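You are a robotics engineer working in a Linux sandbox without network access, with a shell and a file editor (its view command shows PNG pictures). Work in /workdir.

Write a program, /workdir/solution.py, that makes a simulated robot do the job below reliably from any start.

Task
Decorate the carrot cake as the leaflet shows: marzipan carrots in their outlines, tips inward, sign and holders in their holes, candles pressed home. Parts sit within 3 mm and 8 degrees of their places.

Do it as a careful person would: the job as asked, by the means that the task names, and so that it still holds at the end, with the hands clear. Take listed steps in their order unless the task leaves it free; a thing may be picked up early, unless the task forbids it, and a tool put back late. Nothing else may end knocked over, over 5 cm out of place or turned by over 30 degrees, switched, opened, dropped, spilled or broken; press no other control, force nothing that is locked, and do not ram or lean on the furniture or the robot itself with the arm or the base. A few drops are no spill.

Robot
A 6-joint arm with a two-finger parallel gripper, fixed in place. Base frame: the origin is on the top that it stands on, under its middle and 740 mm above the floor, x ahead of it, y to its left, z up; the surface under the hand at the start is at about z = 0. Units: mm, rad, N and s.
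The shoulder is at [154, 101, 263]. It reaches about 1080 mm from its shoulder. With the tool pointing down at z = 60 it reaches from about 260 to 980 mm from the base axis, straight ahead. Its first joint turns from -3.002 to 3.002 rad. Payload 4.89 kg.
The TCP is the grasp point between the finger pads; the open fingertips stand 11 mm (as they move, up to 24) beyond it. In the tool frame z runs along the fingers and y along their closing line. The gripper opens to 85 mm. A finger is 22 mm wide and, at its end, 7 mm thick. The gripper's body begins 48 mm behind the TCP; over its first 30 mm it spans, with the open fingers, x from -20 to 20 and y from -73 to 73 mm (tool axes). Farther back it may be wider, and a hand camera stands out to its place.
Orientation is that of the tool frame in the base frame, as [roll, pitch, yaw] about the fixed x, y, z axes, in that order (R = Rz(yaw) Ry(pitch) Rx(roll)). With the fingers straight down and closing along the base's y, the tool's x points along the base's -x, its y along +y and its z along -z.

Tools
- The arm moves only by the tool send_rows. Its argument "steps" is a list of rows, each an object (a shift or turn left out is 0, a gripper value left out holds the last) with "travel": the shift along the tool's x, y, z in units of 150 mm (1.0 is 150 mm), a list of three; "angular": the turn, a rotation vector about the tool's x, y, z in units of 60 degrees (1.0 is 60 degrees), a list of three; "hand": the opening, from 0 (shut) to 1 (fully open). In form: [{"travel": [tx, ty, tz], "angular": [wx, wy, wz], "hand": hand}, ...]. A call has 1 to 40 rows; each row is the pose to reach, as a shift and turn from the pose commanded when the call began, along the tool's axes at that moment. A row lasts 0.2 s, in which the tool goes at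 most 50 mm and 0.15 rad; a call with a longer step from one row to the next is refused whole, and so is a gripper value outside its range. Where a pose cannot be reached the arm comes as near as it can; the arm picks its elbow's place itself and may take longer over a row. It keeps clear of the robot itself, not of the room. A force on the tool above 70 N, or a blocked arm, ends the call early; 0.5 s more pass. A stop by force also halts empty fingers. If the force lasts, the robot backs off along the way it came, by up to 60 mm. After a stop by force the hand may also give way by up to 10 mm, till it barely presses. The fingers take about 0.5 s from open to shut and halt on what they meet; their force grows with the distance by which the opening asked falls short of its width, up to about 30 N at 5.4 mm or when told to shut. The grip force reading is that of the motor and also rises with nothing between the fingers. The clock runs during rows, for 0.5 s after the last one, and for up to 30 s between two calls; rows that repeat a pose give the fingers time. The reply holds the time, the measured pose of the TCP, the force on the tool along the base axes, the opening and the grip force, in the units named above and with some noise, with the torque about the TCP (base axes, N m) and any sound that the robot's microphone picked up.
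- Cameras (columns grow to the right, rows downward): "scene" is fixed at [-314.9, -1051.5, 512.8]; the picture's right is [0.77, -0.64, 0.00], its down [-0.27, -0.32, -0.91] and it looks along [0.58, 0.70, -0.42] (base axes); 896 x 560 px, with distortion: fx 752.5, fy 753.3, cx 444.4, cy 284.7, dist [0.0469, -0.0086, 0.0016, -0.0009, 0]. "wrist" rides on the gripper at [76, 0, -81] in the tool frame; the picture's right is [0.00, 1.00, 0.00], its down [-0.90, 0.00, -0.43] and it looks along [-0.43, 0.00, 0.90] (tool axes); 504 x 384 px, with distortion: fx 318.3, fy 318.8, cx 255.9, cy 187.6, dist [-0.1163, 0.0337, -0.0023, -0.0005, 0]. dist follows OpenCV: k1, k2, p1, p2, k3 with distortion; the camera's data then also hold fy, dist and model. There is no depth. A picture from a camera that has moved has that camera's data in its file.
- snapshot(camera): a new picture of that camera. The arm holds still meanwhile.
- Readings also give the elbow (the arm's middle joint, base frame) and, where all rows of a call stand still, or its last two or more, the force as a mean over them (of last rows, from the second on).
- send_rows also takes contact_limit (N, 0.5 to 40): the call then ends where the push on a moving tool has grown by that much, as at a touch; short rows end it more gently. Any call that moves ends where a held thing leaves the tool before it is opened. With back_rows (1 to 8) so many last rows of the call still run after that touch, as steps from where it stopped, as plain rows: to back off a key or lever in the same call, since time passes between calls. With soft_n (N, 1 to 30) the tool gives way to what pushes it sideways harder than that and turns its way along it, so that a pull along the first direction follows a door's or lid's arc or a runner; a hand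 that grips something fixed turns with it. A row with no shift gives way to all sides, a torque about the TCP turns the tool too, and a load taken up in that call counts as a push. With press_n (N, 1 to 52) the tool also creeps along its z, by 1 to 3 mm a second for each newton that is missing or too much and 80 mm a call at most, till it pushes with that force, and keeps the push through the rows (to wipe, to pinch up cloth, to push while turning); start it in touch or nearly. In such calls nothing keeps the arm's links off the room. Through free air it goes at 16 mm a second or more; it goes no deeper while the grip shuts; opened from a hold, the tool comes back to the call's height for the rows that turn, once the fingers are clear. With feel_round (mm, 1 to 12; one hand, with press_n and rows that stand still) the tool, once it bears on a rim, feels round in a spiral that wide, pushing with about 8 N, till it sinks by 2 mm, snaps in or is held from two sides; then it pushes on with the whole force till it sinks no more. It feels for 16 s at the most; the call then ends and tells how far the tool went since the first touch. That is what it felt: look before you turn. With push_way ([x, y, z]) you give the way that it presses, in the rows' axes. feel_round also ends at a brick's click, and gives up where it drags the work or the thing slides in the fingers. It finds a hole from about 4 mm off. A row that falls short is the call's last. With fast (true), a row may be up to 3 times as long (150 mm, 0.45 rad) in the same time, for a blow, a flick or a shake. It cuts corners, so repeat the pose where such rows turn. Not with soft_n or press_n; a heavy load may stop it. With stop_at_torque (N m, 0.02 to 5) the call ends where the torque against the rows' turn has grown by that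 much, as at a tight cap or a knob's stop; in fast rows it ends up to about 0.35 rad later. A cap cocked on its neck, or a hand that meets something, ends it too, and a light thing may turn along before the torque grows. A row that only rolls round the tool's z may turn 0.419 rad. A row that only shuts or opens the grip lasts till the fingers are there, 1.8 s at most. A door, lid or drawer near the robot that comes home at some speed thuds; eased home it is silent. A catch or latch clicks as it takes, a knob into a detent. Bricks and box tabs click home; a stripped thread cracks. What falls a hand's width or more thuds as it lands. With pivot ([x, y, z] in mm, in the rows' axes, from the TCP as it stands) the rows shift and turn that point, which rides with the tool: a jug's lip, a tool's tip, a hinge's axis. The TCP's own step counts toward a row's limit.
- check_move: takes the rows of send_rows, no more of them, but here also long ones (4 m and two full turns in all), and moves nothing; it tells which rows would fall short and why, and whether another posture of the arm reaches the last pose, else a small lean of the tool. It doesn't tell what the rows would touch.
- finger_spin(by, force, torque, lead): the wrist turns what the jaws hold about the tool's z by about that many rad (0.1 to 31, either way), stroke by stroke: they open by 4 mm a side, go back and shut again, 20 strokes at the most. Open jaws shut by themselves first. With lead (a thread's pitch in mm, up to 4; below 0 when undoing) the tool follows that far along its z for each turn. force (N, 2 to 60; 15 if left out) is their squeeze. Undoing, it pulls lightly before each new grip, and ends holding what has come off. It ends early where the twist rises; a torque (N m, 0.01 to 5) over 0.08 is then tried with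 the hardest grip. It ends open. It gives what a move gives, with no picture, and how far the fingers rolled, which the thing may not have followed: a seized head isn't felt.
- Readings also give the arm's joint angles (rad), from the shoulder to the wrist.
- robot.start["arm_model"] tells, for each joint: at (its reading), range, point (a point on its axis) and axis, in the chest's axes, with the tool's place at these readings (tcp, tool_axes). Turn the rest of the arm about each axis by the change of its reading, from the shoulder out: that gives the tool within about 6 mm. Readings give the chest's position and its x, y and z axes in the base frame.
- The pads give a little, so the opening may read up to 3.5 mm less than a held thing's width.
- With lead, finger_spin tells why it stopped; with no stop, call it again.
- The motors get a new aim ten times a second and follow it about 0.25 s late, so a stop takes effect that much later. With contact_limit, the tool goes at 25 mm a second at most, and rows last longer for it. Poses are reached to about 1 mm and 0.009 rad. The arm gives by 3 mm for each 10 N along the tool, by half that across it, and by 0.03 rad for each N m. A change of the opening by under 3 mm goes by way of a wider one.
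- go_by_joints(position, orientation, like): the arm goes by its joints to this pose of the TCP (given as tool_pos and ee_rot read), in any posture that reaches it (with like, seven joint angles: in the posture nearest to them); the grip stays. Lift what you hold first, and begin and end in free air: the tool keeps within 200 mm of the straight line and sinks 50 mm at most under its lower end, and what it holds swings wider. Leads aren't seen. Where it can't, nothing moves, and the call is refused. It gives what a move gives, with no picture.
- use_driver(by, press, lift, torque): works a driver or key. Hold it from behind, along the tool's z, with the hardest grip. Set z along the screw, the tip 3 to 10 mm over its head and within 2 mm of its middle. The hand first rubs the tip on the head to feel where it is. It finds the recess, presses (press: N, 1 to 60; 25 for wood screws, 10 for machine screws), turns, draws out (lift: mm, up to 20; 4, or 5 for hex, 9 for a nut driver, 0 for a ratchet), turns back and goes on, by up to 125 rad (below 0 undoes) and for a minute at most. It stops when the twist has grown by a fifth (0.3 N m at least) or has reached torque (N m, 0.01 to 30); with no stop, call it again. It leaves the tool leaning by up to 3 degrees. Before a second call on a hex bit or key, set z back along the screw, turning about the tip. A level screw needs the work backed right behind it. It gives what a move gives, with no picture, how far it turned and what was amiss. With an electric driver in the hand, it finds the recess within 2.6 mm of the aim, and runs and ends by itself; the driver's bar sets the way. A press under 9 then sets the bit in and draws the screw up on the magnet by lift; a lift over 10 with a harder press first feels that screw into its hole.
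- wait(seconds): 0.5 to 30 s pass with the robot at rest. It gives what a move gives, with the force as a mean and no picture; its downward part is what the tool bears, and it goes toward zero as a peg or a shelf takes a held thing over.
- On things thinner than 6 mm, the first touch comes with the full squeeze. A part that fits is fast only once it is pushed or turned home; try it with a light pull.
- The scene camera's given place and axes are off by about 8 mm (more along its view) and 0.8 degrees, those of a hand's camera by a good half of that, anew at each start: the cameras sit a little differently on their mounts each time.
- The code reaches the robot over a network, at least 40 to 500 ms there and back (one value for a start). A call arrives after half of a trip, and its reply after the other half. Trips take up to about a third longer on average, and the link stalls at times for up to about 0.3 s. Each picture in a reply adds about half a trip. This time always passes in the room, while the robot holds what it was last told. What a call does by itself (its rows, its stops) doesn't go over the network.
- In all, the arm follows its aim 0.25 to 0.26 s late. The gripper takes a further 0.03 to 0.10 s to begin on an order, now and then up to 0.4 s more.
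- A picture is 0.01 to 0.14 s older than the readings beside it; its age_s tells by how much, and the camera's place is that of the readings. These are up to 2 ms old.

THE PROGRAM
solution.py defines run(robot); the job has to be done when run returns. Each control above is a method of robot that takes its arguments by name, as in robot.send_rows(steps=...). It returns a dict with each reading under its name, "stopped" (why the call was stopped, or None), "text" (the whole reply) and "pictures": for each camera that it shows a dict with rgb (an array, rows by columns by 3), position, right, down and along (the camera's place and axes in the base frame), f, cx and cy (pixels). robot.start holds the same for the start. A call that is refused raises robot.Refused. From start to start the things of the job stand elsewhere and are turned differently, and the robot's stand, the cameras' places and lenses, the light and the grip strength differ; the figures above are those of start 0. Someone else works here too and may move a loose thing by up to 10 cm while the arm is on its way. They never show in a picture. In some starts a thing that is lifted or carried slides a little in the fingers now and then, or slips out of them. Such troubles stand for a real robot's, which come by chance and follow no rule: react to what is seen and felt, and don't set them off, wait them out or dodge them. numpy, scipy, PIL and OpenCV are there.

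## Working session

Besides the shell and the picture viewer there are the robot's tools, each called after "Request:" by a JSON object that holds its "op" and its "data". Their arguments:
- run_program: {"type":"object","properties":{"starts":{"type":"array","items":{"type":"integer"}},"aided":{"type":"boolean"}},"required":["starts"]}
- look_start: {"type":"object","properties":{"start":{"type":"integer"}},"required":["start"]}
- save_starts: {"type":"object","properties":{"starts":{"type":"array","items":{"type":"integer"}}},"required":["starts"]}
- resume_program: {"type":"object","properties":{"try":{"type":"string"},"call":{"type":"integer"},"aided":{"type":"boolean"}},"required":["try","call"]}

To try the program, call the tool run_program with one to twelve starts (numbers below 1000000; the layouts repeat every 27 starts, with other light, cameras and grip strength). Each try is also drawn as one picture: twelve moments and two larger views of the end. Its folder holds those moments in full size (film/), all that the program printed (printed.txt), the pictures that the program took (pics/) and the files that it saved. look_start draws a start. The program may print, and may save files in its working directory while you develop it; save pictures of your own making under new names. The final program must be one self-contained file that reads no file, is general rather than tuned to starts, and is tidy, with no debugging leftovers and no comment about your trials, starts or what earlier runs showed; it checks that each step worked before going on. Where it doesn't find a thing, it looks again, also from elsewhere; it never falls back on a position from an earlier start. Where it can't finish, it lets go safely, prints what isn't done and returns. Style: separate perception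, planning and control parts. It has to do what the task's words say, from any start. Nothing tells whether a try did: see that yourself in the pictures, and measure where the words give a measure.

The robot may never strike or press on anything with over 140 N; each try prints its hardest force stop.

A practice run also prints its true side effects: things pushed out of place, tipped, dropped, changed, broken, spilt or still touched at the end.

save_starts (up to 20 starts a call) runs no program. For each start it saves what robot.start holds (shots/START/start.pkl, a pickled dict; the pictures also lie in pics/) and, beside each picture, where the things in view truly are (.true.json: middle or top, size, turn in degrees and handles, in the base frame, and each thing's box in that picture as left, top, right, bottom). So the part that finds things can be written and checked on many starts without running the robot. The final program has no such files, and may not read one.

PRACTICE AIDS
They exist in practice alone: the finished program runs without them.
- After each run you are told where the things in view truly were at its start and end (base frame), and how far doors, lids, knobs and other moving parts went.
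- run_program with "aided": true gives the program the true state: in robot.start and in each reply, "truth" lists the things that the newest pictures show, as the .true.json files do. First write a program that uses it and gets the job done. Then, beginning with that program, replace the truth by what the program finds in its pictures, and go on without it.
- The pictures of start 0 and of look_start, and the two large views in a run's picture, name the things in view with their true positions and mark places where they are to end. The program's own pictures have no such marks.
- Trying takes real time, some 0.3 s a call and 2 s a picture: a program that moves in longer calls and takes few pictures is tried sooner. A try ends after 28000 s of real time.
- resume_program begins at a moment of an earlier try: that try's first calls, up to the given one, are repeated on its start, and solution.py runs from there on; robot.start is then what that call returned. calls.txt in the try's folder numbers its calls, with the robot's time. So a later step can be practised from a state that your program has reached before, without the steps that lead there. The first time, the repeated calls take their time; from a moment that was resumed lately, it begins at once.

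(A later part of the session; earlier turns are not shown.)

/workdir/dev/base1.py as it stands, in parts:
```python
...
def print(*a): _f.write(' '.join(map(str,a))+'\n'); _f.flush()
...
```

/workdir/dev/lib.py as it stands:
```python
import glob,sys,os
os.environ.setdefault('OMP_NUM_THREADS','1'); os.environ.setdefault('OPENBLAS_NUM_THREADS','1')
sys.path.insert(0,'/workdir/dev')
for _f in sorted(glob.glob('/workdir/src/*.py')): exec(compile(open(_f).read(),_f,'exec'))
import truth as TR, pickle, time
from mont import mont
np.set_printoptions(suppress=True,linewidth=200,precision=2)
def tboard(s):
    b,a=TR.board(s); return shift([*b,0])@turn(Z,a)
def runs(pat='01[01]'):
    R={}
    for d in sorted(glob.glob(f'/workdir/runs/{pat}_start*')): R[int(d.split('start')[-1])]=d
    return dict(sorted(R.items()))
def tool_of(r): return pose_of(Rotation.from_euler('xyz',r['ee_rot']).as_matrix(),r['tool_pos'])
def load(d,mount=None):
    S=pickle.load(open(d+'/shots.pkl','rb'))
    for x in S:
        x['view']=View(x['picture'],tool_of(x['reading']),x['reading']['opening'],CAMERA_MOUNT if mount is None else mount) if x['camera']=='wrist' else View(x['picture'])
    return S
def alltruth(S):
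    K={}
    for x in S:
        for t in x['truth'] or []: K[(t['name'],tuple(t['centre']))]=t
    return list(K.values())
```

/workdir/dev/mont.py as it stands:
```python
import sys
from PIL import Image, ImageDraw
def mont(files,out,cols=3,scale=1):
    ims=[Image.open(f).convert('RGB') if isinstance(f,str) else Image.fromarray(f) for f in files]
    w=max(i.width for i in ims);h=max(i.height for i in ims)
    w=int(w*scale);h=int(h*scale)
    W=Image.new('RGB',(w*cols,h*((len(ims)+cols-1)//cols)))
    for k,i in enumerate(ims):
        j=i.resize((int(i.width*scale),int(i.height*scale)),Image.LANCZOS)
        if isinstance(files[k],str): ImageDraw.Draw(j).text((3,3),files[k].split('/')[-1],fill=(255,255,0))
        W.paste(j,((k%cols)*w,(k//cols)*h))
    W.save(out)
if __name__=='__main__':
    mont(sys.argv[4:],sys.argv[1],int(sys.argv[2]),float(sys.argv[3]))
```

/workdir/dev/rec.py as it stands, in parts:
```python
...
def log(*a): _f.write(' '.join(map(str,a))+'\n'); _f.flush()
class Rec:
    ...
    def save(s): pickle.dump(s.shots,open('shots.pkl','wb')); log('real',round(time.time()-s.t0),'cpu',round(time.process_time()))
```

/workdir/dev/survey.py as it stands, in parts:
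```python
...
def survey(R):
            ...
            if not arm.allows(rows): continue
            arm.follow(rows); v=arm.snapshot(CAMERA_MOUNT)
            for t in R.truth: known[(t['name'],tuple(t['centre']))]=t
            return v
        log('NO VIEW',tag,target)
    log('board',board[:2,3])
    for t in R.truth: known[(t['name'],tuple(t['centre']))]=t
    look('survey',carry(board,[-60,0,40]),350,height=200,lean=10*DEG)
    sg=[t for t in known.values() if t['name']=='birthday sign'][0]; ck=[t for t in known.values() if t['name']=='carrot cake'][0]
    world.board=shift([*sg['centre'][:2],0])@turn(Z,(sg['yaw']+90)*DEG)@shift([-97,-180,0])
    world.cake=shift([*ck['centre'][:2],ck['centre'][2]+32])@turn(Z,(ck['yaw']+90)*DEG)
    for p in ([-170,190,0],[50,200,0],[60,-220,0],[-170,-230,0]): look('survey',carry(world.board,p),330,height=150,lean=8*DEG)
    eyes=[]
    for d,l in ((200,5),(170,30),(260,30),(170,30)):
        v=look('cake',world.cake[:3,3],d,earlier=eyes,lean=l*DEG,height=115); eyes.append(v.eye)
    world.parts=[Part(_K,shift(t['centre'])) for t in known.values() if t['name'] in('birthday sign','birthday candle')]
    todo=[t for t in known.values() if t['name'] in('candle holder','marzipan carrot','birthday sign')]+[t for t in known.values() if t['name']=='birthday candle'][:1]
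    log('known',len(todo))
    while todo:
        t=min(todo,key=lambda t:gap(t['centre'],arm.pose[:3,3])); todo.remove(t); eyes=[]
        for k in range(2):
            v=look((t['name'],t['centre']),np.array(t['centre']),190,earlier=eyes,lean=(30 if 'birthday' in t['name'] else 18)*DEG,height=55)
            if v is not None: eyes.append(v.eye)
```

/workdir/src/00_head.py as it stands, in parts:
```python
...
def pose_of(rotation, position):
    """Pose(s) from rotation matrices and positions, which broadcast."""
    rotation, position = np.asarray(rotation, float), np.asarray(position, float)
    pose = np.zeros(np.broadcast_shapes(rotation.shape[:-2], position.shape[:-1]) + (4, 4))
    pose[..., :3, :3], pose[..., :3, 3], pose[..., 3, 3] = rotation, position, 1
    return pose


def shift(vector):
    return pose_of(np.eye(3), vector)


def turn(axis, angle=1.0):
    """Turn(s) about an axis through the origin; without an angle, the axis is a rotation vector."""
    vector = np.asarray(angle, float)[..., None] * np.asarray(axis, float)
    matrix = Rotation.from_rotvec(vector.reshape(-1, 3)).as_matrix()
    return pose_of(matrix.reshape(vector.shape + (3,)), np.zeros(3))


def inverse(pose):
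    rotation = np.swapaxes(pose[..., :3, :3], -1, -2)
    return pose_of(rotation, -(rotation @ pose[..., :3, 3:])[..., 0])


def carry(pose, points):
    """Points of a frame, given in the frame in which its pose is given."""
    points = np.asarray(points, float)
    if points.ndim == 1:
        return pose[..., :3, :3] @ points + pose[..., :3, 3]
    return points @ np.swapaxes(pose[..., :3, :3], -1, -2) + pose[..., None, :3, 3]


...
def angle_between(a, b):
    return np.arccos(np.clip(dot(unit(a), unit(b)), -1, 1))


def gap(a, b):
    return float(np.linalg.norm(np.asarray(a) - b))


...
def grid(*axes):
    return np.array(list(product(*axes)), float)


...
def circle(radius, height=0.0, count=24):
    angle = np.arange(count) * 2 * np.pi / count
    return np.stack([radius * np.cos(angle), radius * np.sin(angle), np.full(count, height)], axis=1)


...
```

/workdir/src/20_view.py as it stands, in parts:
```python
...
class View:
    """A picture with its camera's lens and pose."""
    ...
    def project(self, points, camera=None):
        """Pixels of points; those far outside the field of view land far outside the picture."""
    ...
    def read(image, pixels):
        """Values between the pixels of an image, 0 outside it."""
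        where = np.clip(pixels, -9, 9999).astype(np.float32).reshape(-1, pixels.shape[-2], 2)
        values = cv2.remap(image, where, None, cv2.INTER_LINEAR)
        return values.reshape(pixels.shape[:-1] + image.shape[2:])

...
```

View /workdir/pics/a.png

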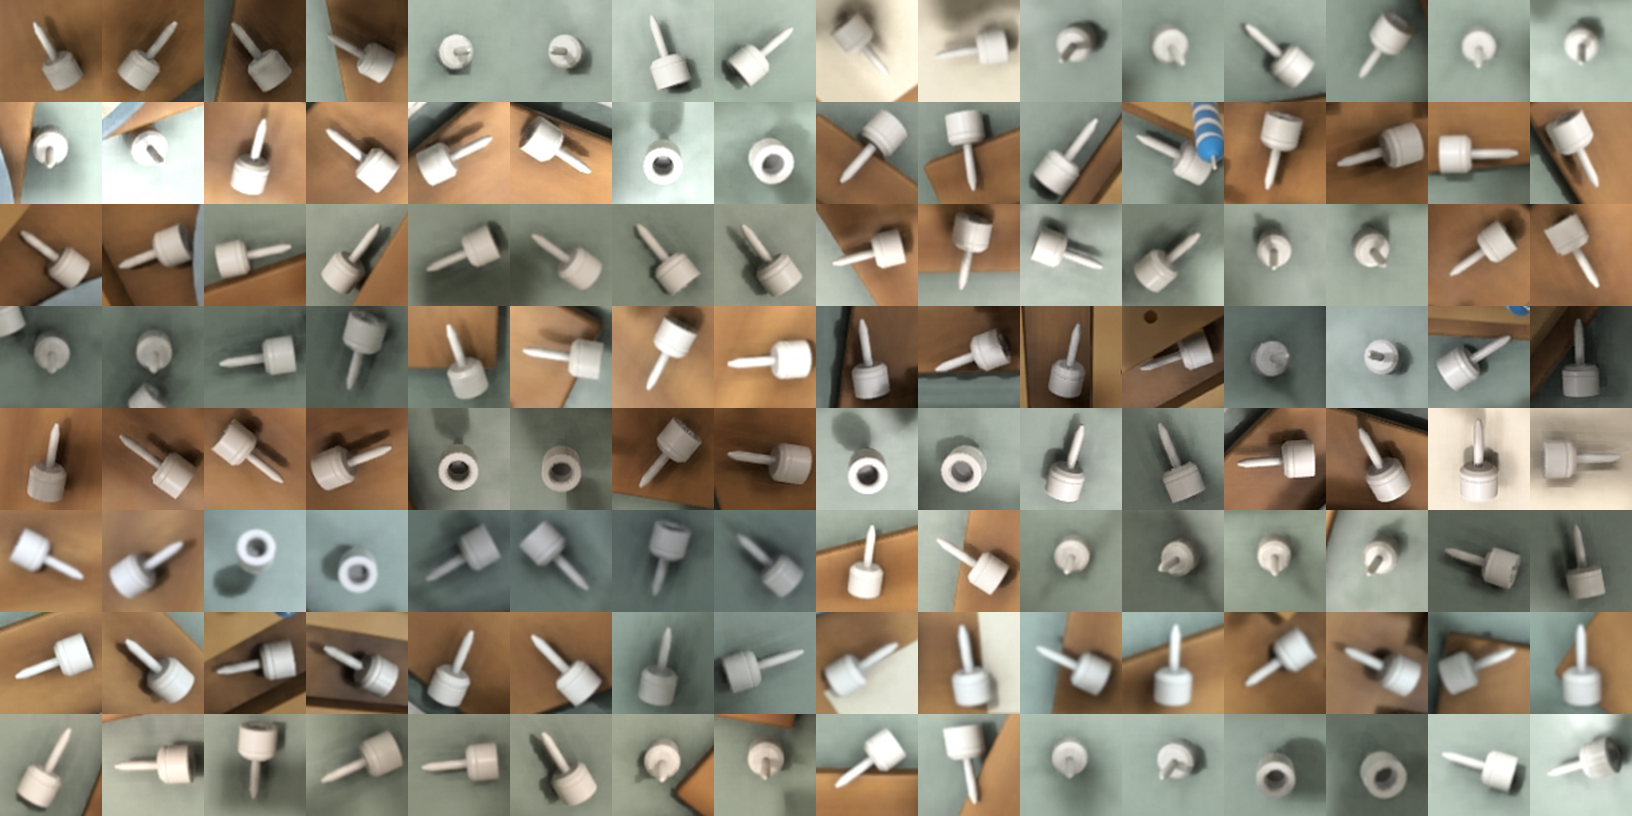

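```bash
cd /workdir && cat > /tmp/p.py <<'E'
from lib import *
C=pickle.load(open('dev/cal.pkl','rb')); ims=[]
def tone(v,P):
    u=v.project(P); k=v.read(v.clear,u)>0.9
    if k.sum()<5: return np.full(3,np.nan)
    T=np.stack([v.read(t.astype(np.float32),u)[k] for t in v.tones],1); return np.median(T,0)/[100,1,1]
for s,d in runs().items():
    S=load(d,C[s][0]); B=tboard(s)
    f=lambda P,V: np.nanmedian([tone(x['view'],P) for x in V],0)
    tb=f(carry(B,grid(np.arange(-270,-170,10),np.arange(-300,300,20),[0])),S[:5]); 
    wd=f(carry(B,np.r_[grid([-135,-125],np.arange(-220,120,10),[10]),grid(np.arange(-130,130,10),[-180,110],[10])]),S[:5])
    pp=f(carry(B,grid(np.arange(-110,30,10),[160,180,200],[10])),S[:3]); ic=f(carry(C[s][1],circle(12,-2)),S[5:9])
    print(s,'table',tb,'rel: wood',(wd-tb)[1:],'paper',pp[0].round(2),(pp-tb)[1:],'icing',ic[0].round(2),(ic-tb)[1:],end='\n     ')
    for x in S:
        if x['tag'][0]=='candle holder':
            t=[t for t in x['truth'] if t['centre']==x['tag'][1]]
            if not t: continue
            v=x['view']; c=np.array(x['tag'][1]); u=v.project(c); L,R,Bl=[cv2.getRectSubPix(t.astype(np.float32),(50,50),tuple(map(float,u))) for t in v.tones]
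            t=t[0]
            if abs(t['tilt']-90)>10: continue
            # cup side: whichever of a ring of points is most neutral
            best=min((tone(v,c+[9*np.cos(a),9*np.sin(a),0]+grid([-3,0,3],[-3,0,3],[4])) for a in np.arange(24)*np.pi/12),key=lambda h:np.nan_to_num(np.hypot(h[1]-tb[1]-.12,h[2]-tb[2]-.05),nan=9))
            print(np.r_[best[0],(best-tb)[1:]],end=' ')
    print()
    for x in S:
        if x['tag'][0]=='marzipan carrot':
            v=x['view']; u=v.project(np.array(x['tag'][1])); ims.append(cv2.getRectSubPix(x['picture']['rgb'],(96,96),tuple(map(float,u))))
mont(ims,'pics/a.png',12,1.35)
E
./py -W ignore /tmp/p.py
```

```text
0 table [ 1.96 -0.08 -0.08] rel: wood [ 0.35 -0.28] paper 2.34 [ 0.11 -0.03] icing 2.32 [ 0.11 -0.03]
     [1.62 0.11 0.01] [1.75 0.11 0.01] [ 1.34  0.11 -0.01] [1.83 0.1  0.02] [2.46 0.08 0.05] [2.58 0.08 0.05] 
1 table [ 1.96 -0.07 -0.07] rel: wood [ 0.37 -0.32] paper 2.32 [ 0.11 -0.03] icing 2.32 [ 0.11 -0.04]
     [1.88 0.1  0.02] [2.36 0.09 0.03] [2.32 0.09 0.04] [2.19 0.09 0.03] 
2 table [ 2.4  -0.08 -0.06] rel: wood [ 0.37 -0.29] paper 2.59 [0.08 0.06] icing 2.59 [0.08 0.06]
     [2.39 0.1  0.02] [2.49 0.1  0.03] [2.58 0.08 0.05] [2.51 0.1  0.03] 
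3 table [ 1.81 -0.07 -0.07] rel: wood [ 0.38 -0.31] paper 2.09 [ 0.12 -0.04] icing 2.32 [ 0.11 -0.03]
     [2.24 0.1  0.04] [1.44 0.1  0.04] [2.18 0.11 0.02] [1.7  0.12 0.01] [2.06 0.12 0.02] [2.39 0.11 0.03] 
5 table [ 1.57 -0.04 -0.12] rel: wood [ 0.39 -0.33] paper 1.99 [ 0.12 -0.04] icing 2.11 [ 0.1  -0.02]
     [1.82 0.11 0.03] [1.47 0.11 0.03] [1.92 0.1  0.04] [2.03 0.1  0.04] [1.93 0.09 0.05] [1.98 0.09 0.05] [1.96 0.09 0.03] [2.05 0.09 0.05] 
6 table [ 2.05 -0.05 -0.08] rel: wood [ 0.35 -0.27] paper 2.52 [ 0.08 -0.04] icing 2.58 [0.06 0.01]
     [2.29 0.1  0.03] [2.32 0.09 0.03] [2.25 0.09 0.03] [1.96 0.09 0.02] [2.1  0.09 0.03] [1.84 0.1  0.  ] 
8 table [ 2.19 -0.08 -0.06] rel: wood [ 0.16 -0.16] paper 2.43 [ 0.09 -0.02] icing 2.59 [0.08 0.06]
     [1.95 0.09 0.02] [1.67 0.09 0.02] [1.95 0.1  0.01] [2.03 0.1  0.01] [2.56 0.08 0.05] [2.52 0.1  0.03] 
9 table [ 1.69 -0.09 -0.04] rel: wood [ 0.37 -0.3 ] paper 2.01 [ 0.13 -0.03] icing 2.14 [ 0.13 -0.04]
     [1.81 0.11 0.03] [2.07 0.11 0.03] [1.71 0.11 0.03] [1.9  0.11 0.03] [2.15 0.1  0.03] [1.24 0.11 0.01] 
10 table [ 1.13 -0.02 -0.1 ] rel: wood [ 0.36 -0.3 ] paper 1.92 [ 0.12 -0.04] icing 2.15 [ 0.09 -0.01]
     [1.53 0.1  0.03] [1.68 0.1  0.03] [1.91 0.11 0.02] [1.61 0.11 0.03] [1.37 0.11 0.02] [1.46 0.1  0.02] 
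11 table [ 1.93 -0.06 -0.07] rel: wood [ 0.39 -0.32] paper 2.35 [ 0.11 -0.03] icing 2.57 [0.06 0.  ]
     [2.34 0.09 0.03] [1.53 0.1  0.01] [1.97 0.11 0.02] [2.11 0.1  0.03] [2.26 0.1  0.04] [1.95 0.1  0.03] 
12 table [ 2.03 -0.11 -0.  ] rel: wood [ 0.34 -0.25] paper 2.27 [ 0.11 -0.03] icing 2.21 [ 0.12 -0.04]
     [2.28 0.1  0.02] [2.2  0.1  0.03] [1.65 0.1  0.01] [1.74 0.1  0.01] [1.52 0.09 0.01] [1.7  0.1  0.01] 
13 table [ 2.02 -0.05 -0.08] rel: wood [ 0.36 -0.3 ] paper 2.4 [ 0.09 -0.02] icing 2.45 [ 0.08 -0.02]
     [2.25 0.09 0.03] [2.37 0.09 0.03] [1.57 0.1  0.01] [1.58 0.1  0.02] 
14 table [ 1.74 -0.11 -0.06] rel: wood [ 0.39 -0.3 ] paper 2.2 [ 0.12 -0.04] icing 2.36 [ 0.11 -0.02]
     [2.26 0.1  0.03] [1.99 0.1  0.03] [1.98 0.11 0.03] [2.1  0.1  0.04] [2.04 0.11 0.04] [2.17 0.11 0.04] [1.6  0.1  0.01] [1.74 0.1  0.03] 
18 table [ 2.08 -0.12 -0.03] rel: wood [ 0.36 -0.31] paper 2.46 [ 0.11 -0.04] icing 2.3 [ 0.11 -0.03]
     [2.37 0.09 0.03] [2.25 0.1  0.03] [2.24 0.1  0.03] [2.4  0.09 0.03] [2.34 0.09 0.03] [1.81 0.1  0.02] [1.74 0.1  0.01] [2.29 0.09 0.03] 
19 table [ 1.9  -0.02 -0.11] rel: wood [ 0.38 -0.31] paper 2.09 [ 0.12 -0.05] icing 2.09 [ 0.11 -0.04]
     [2.37 0.08 0.05] [2.28 0.1  0.03] [2.19 0.08 0.04] [1.76 0.1  0.02] [1.97 0.09 0.03] [2.07 0.09 0.03] 
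20 table [ 1.95 -0.08 -0.07] rel: wood [ 0.37 -0.32] paper 2.31 [ 0.12 -0.04] icing 2.39 [ 0.11 -0.04]
     [2.39 0.09 0.03] [2.28 0.1  0.03] [2.54 0.08 0.04] [2.28 0.09 0.03] 
```

View /workdir/pics/a.png

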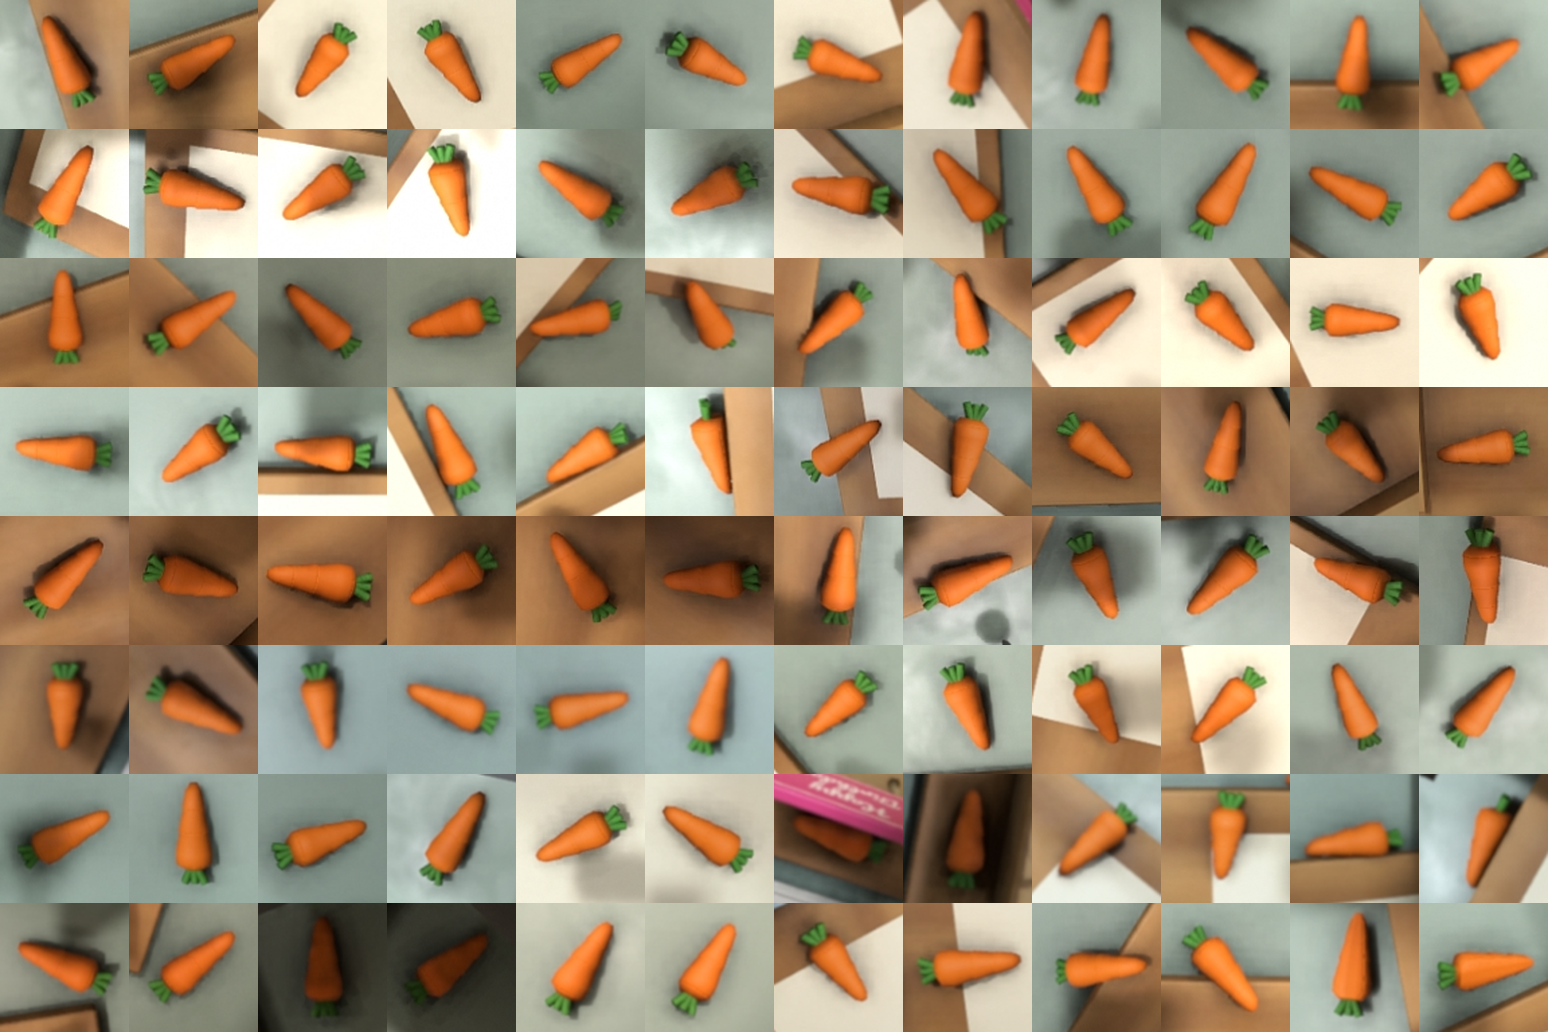

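```bash
cd /workdir && cat > /tmp/p.py <<'E'
from lib import *
ims=[]
for run in ('007_start8','007_start20'):
    for n,r,l in pickle.load(open(f'runs/{run}/log.pkl','rb')):
        if n=='cake': continue
        p=r['pictures'].get('wrist')
        if p is None: continue
        v=View(p); T=[t for t in r['truth'] if 'carrot' in t['name'] and 'cake' not in t['name']]
        if not T: continue
        U=[v.project(np.array(t['centre'])) for t in T]; i=np.argmin([gap(u,[256,170]) for u in U]); 
        ims.append(cv2.getRectSubPix(p['rgb'],(130,130),tuple(map(float,U[i])))); print(run,n,T[i]['centre'],T[i]['yaw'],T[i]['tilt'],T[i]['foot_top_z'],np.degrees(angle_between(v.eye-T[i]['centre'],Z)).round())
mont(ims,'pics/a.png',6,2)
E
./py -W ignore /tmp/p.py; ls runs/008_start8/pics runs/006_start25/pics | tr '\n' ' '
```

```text
007_start8 rolled [660.0, -154.0, 7.0] 1.0 68 [-5.0, 19.0] 3.0
007_start8 rolled [660.0, -154.0, 7.0] 1.0 68 [-5.0, 19.0] 43.0
007_start8 rolled [660.0, -154.0, 7.0] 1.0 68 [-5.0, 19.0] 42.0
007_start8 rolled [660.0, -154.0, 7.0] 1.0 68 [-5.0, 19.0] 43.0
007_start8 rolled [660.0, -154.0, 7.0] 1.0 68 [-5.0, 19.0] 42.0
007_start8 rolled [660.0, -154.0, 7.0] 1.0 68 [-5.0, 19.0] 42.0
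007_start8 flat [724.0, -240.0, 7.0] -92.0 0 [0.0, 13.0] 3.0
007_start8 flat [724.0, -240.0, 7.0] -92.0 0 [0.0, 13.0] 44.0
007_start8 flat [724.0, -240.0, 7.0] -92.0 0 [0.0, 13.0] 43.0
007_start8 flat [724.0, -240.0, 7.0] -92.0 0 [0.0, 13.0] 42.0
007_start8 flat [724.0, -240.0, 7.0] -92.0 0 [0.0, 13.0] 42.0
007_start20 over [93.0, -305.0, 5.0] -105.0 164 [-7.0, 17.0] 37.0
007_start20 over [93.0, -305.0, 5.0] -105.0 164 [-7.0, 17.0] 37.0
007_start20 over [93.0, -305.0, 5.0] -105.0 164 [-7.0, 17.0] 3.0
007_start20 over [93.0, -305.0, 5.0] -105.0 164 [-7.0, 17.0] 5.0
007_start20 lean [105.0, -447.0, 13.0] -132.0 43 [-6.0, 32.0] 26.0
007_start20 lean [105.0, -447.0, 13.0] -132.0 43 [-6.0, 32.0] 26.0
007_start20 lean [105.0, -447.0, 13.0] -132.0 43 [-6.0, 32.0] 8.0
007_start20 lean [105.0, -447.0, 13.0] -132.0 43 [-6.0, 32.0] 13.0
runs/006_start25/pics: 000_scene.json 000_scene.png 000_wrist.json 000_wrist.png 002_wrist.json 002_wrist.png 005_wrist.json 005_wrist.png 007_wrist.json 007_wrist.png 010_wrist.json 010_wrist.png 012_wrist.json 012_wrist.png 018_wrist.json 018_wrist.png 023_wrist.json 023_wrist.png 029_wrist.json 029_wrist.png 032_wrist.json 032_wrist.png 036_wrist.json 036_wrist.png 038_wrist.json 038_wrist.png 040_wrist.json 040_wrist.png 046_wrist.json 046_wrist.png 062_wrist.json 062_wrist.png 066_wrist.json 066_wrist.png 069_wrist.json 069_wrist.png 073_wrist.json 073_wrist.png 077_wrist.json 077_wrist.png 083_wrist.json 083_wrist.png 089_wrist.json 089_wrist.png 110_wrist.json 110_wrist.png 114_wrist.json 114_wrist.png  runs/008_start8/pics: 000_scene.json 000_scene.png 000_wrist.json 000_wrist.png 005_wrist.json 005_wrist.png 007_wrist.json 007_wrist.png 011_wrist.json 011_wrist.png 013_wrist.json 013_wrist.png 016_wrist.json 016_wrist.png 020_scene.json 020_scene.png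 022_scene.json 022_scene.png 024_scene.json 024_scene.png 026_scene.json 026_scene.png 028_wrist.json 028_wrist.png 031_wrist.json 031_wrist.png 035_wrist.json 035_wrist.png 040_wrist.json 040_wrist.png 041_scene.json 041_scene.png 045_wrist.json 045_wrist.png 048_wrist.json 048_wrist.png 052_wrist.json 052_wrist.png 056_wrist.json 056_wrist.png 
```

View /workdir/pics/a.png

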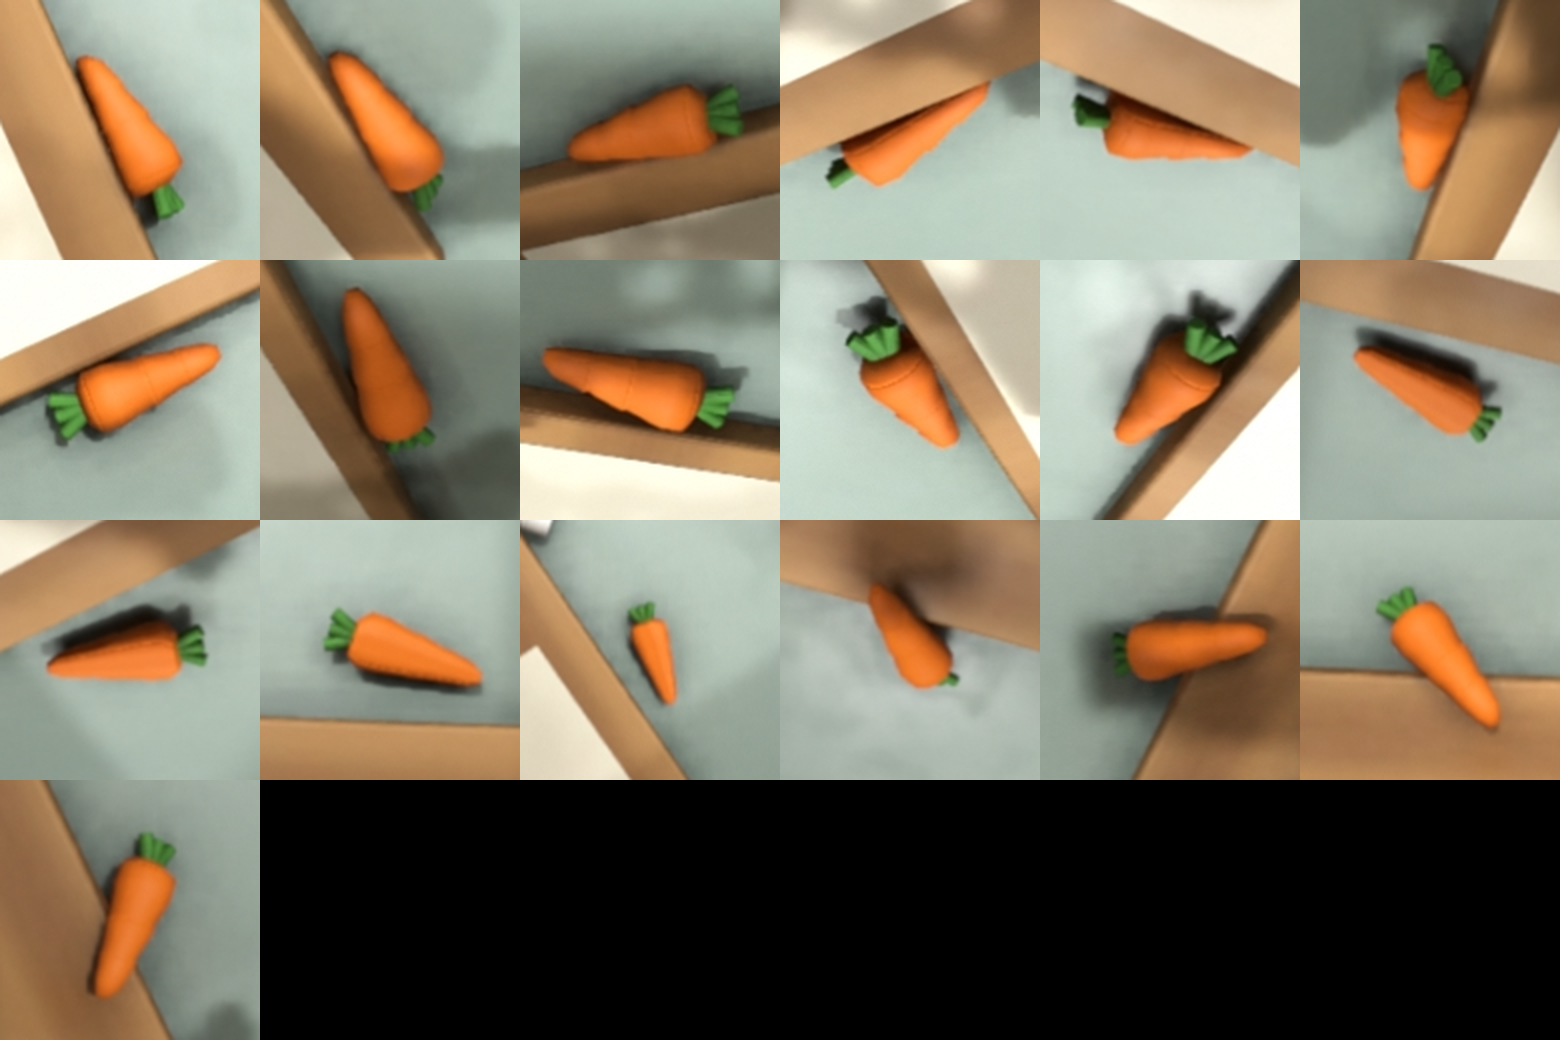

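```bash
cd /workdir && cat > /tmp/p.py <<'E'
from lib import *
C=pickle.load(open('dev/cal.pkl','rb')); ims=[]
def side(v,frame,w,h0,h1,res=0.25):
    ys=np.arange(-w,w,res); zs=np.arange(h1,h0,-res)
    P=np.stack(np.broadcast_arrays(0,ys[None],zs[:,None]),-1)
    im=v.read(v.rgb,v.project(carry(frame,P.reshape(-1,3))).reshape(len(zs),len(ys),2)).astype(np.uint8).copy()
    for z in range(int(h0)//10*10+10,int(h1),10): im[int((h1-z)/res),:8]=255; cv2.putText(im,str(z),(10,int((h1-z)/res)+4),0,0.35,(255,255,0))
    for y in range(-40,41,10):
        if abs(y)<w: im[:8,int((y+w)/res)]=255
    return im
cs=[];ss=[]
for s,d in runs().items():
    for x in load(d,C[s][0]):
        v=x['view']
        if x['tag'][0]=='birthday candle':
            c=np.array([*x['tag'][1][:2],0]); e=v.eye-c; cs.append((np.hypot(*e[:2])/e[2],side(v,shift(c)@turn(Z,np.arctan2(e[1],e[0])),25,0,90)))
        if x['tag'][0]=='birthday sign':
            c=np.array([*x['tag'][1][:2],0]); F=shift(c)@pose_of(tboard(s)[:3,:3],[0,0,0]); e=carry(inverse(F),v.eye); ss.append((abs(e[0])/e[2],side(v,F,50,0,90)))
cs.sort(key=lambda a:-a[0]); ss.sort(key=lambda a:-a[0])
top=np.concatenate([a[1] for a in cs[:8]],1); bot=np.concatenate([a[1] for a in ss[:4]],1)
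from PIL import Image
Image.fromarray(np.concatenate([top,bot],0)).save('pics/a.png')
E
./py -W ignore /tmp/p.py; python3 dev/mont.py pics/b.png 4 0.8 runs/008_start8/pics/{005,011,016,031}_wrist.png runs/006_start25/pics/{029,046,083,114}_wrist.png
```

```text
(no output)
```

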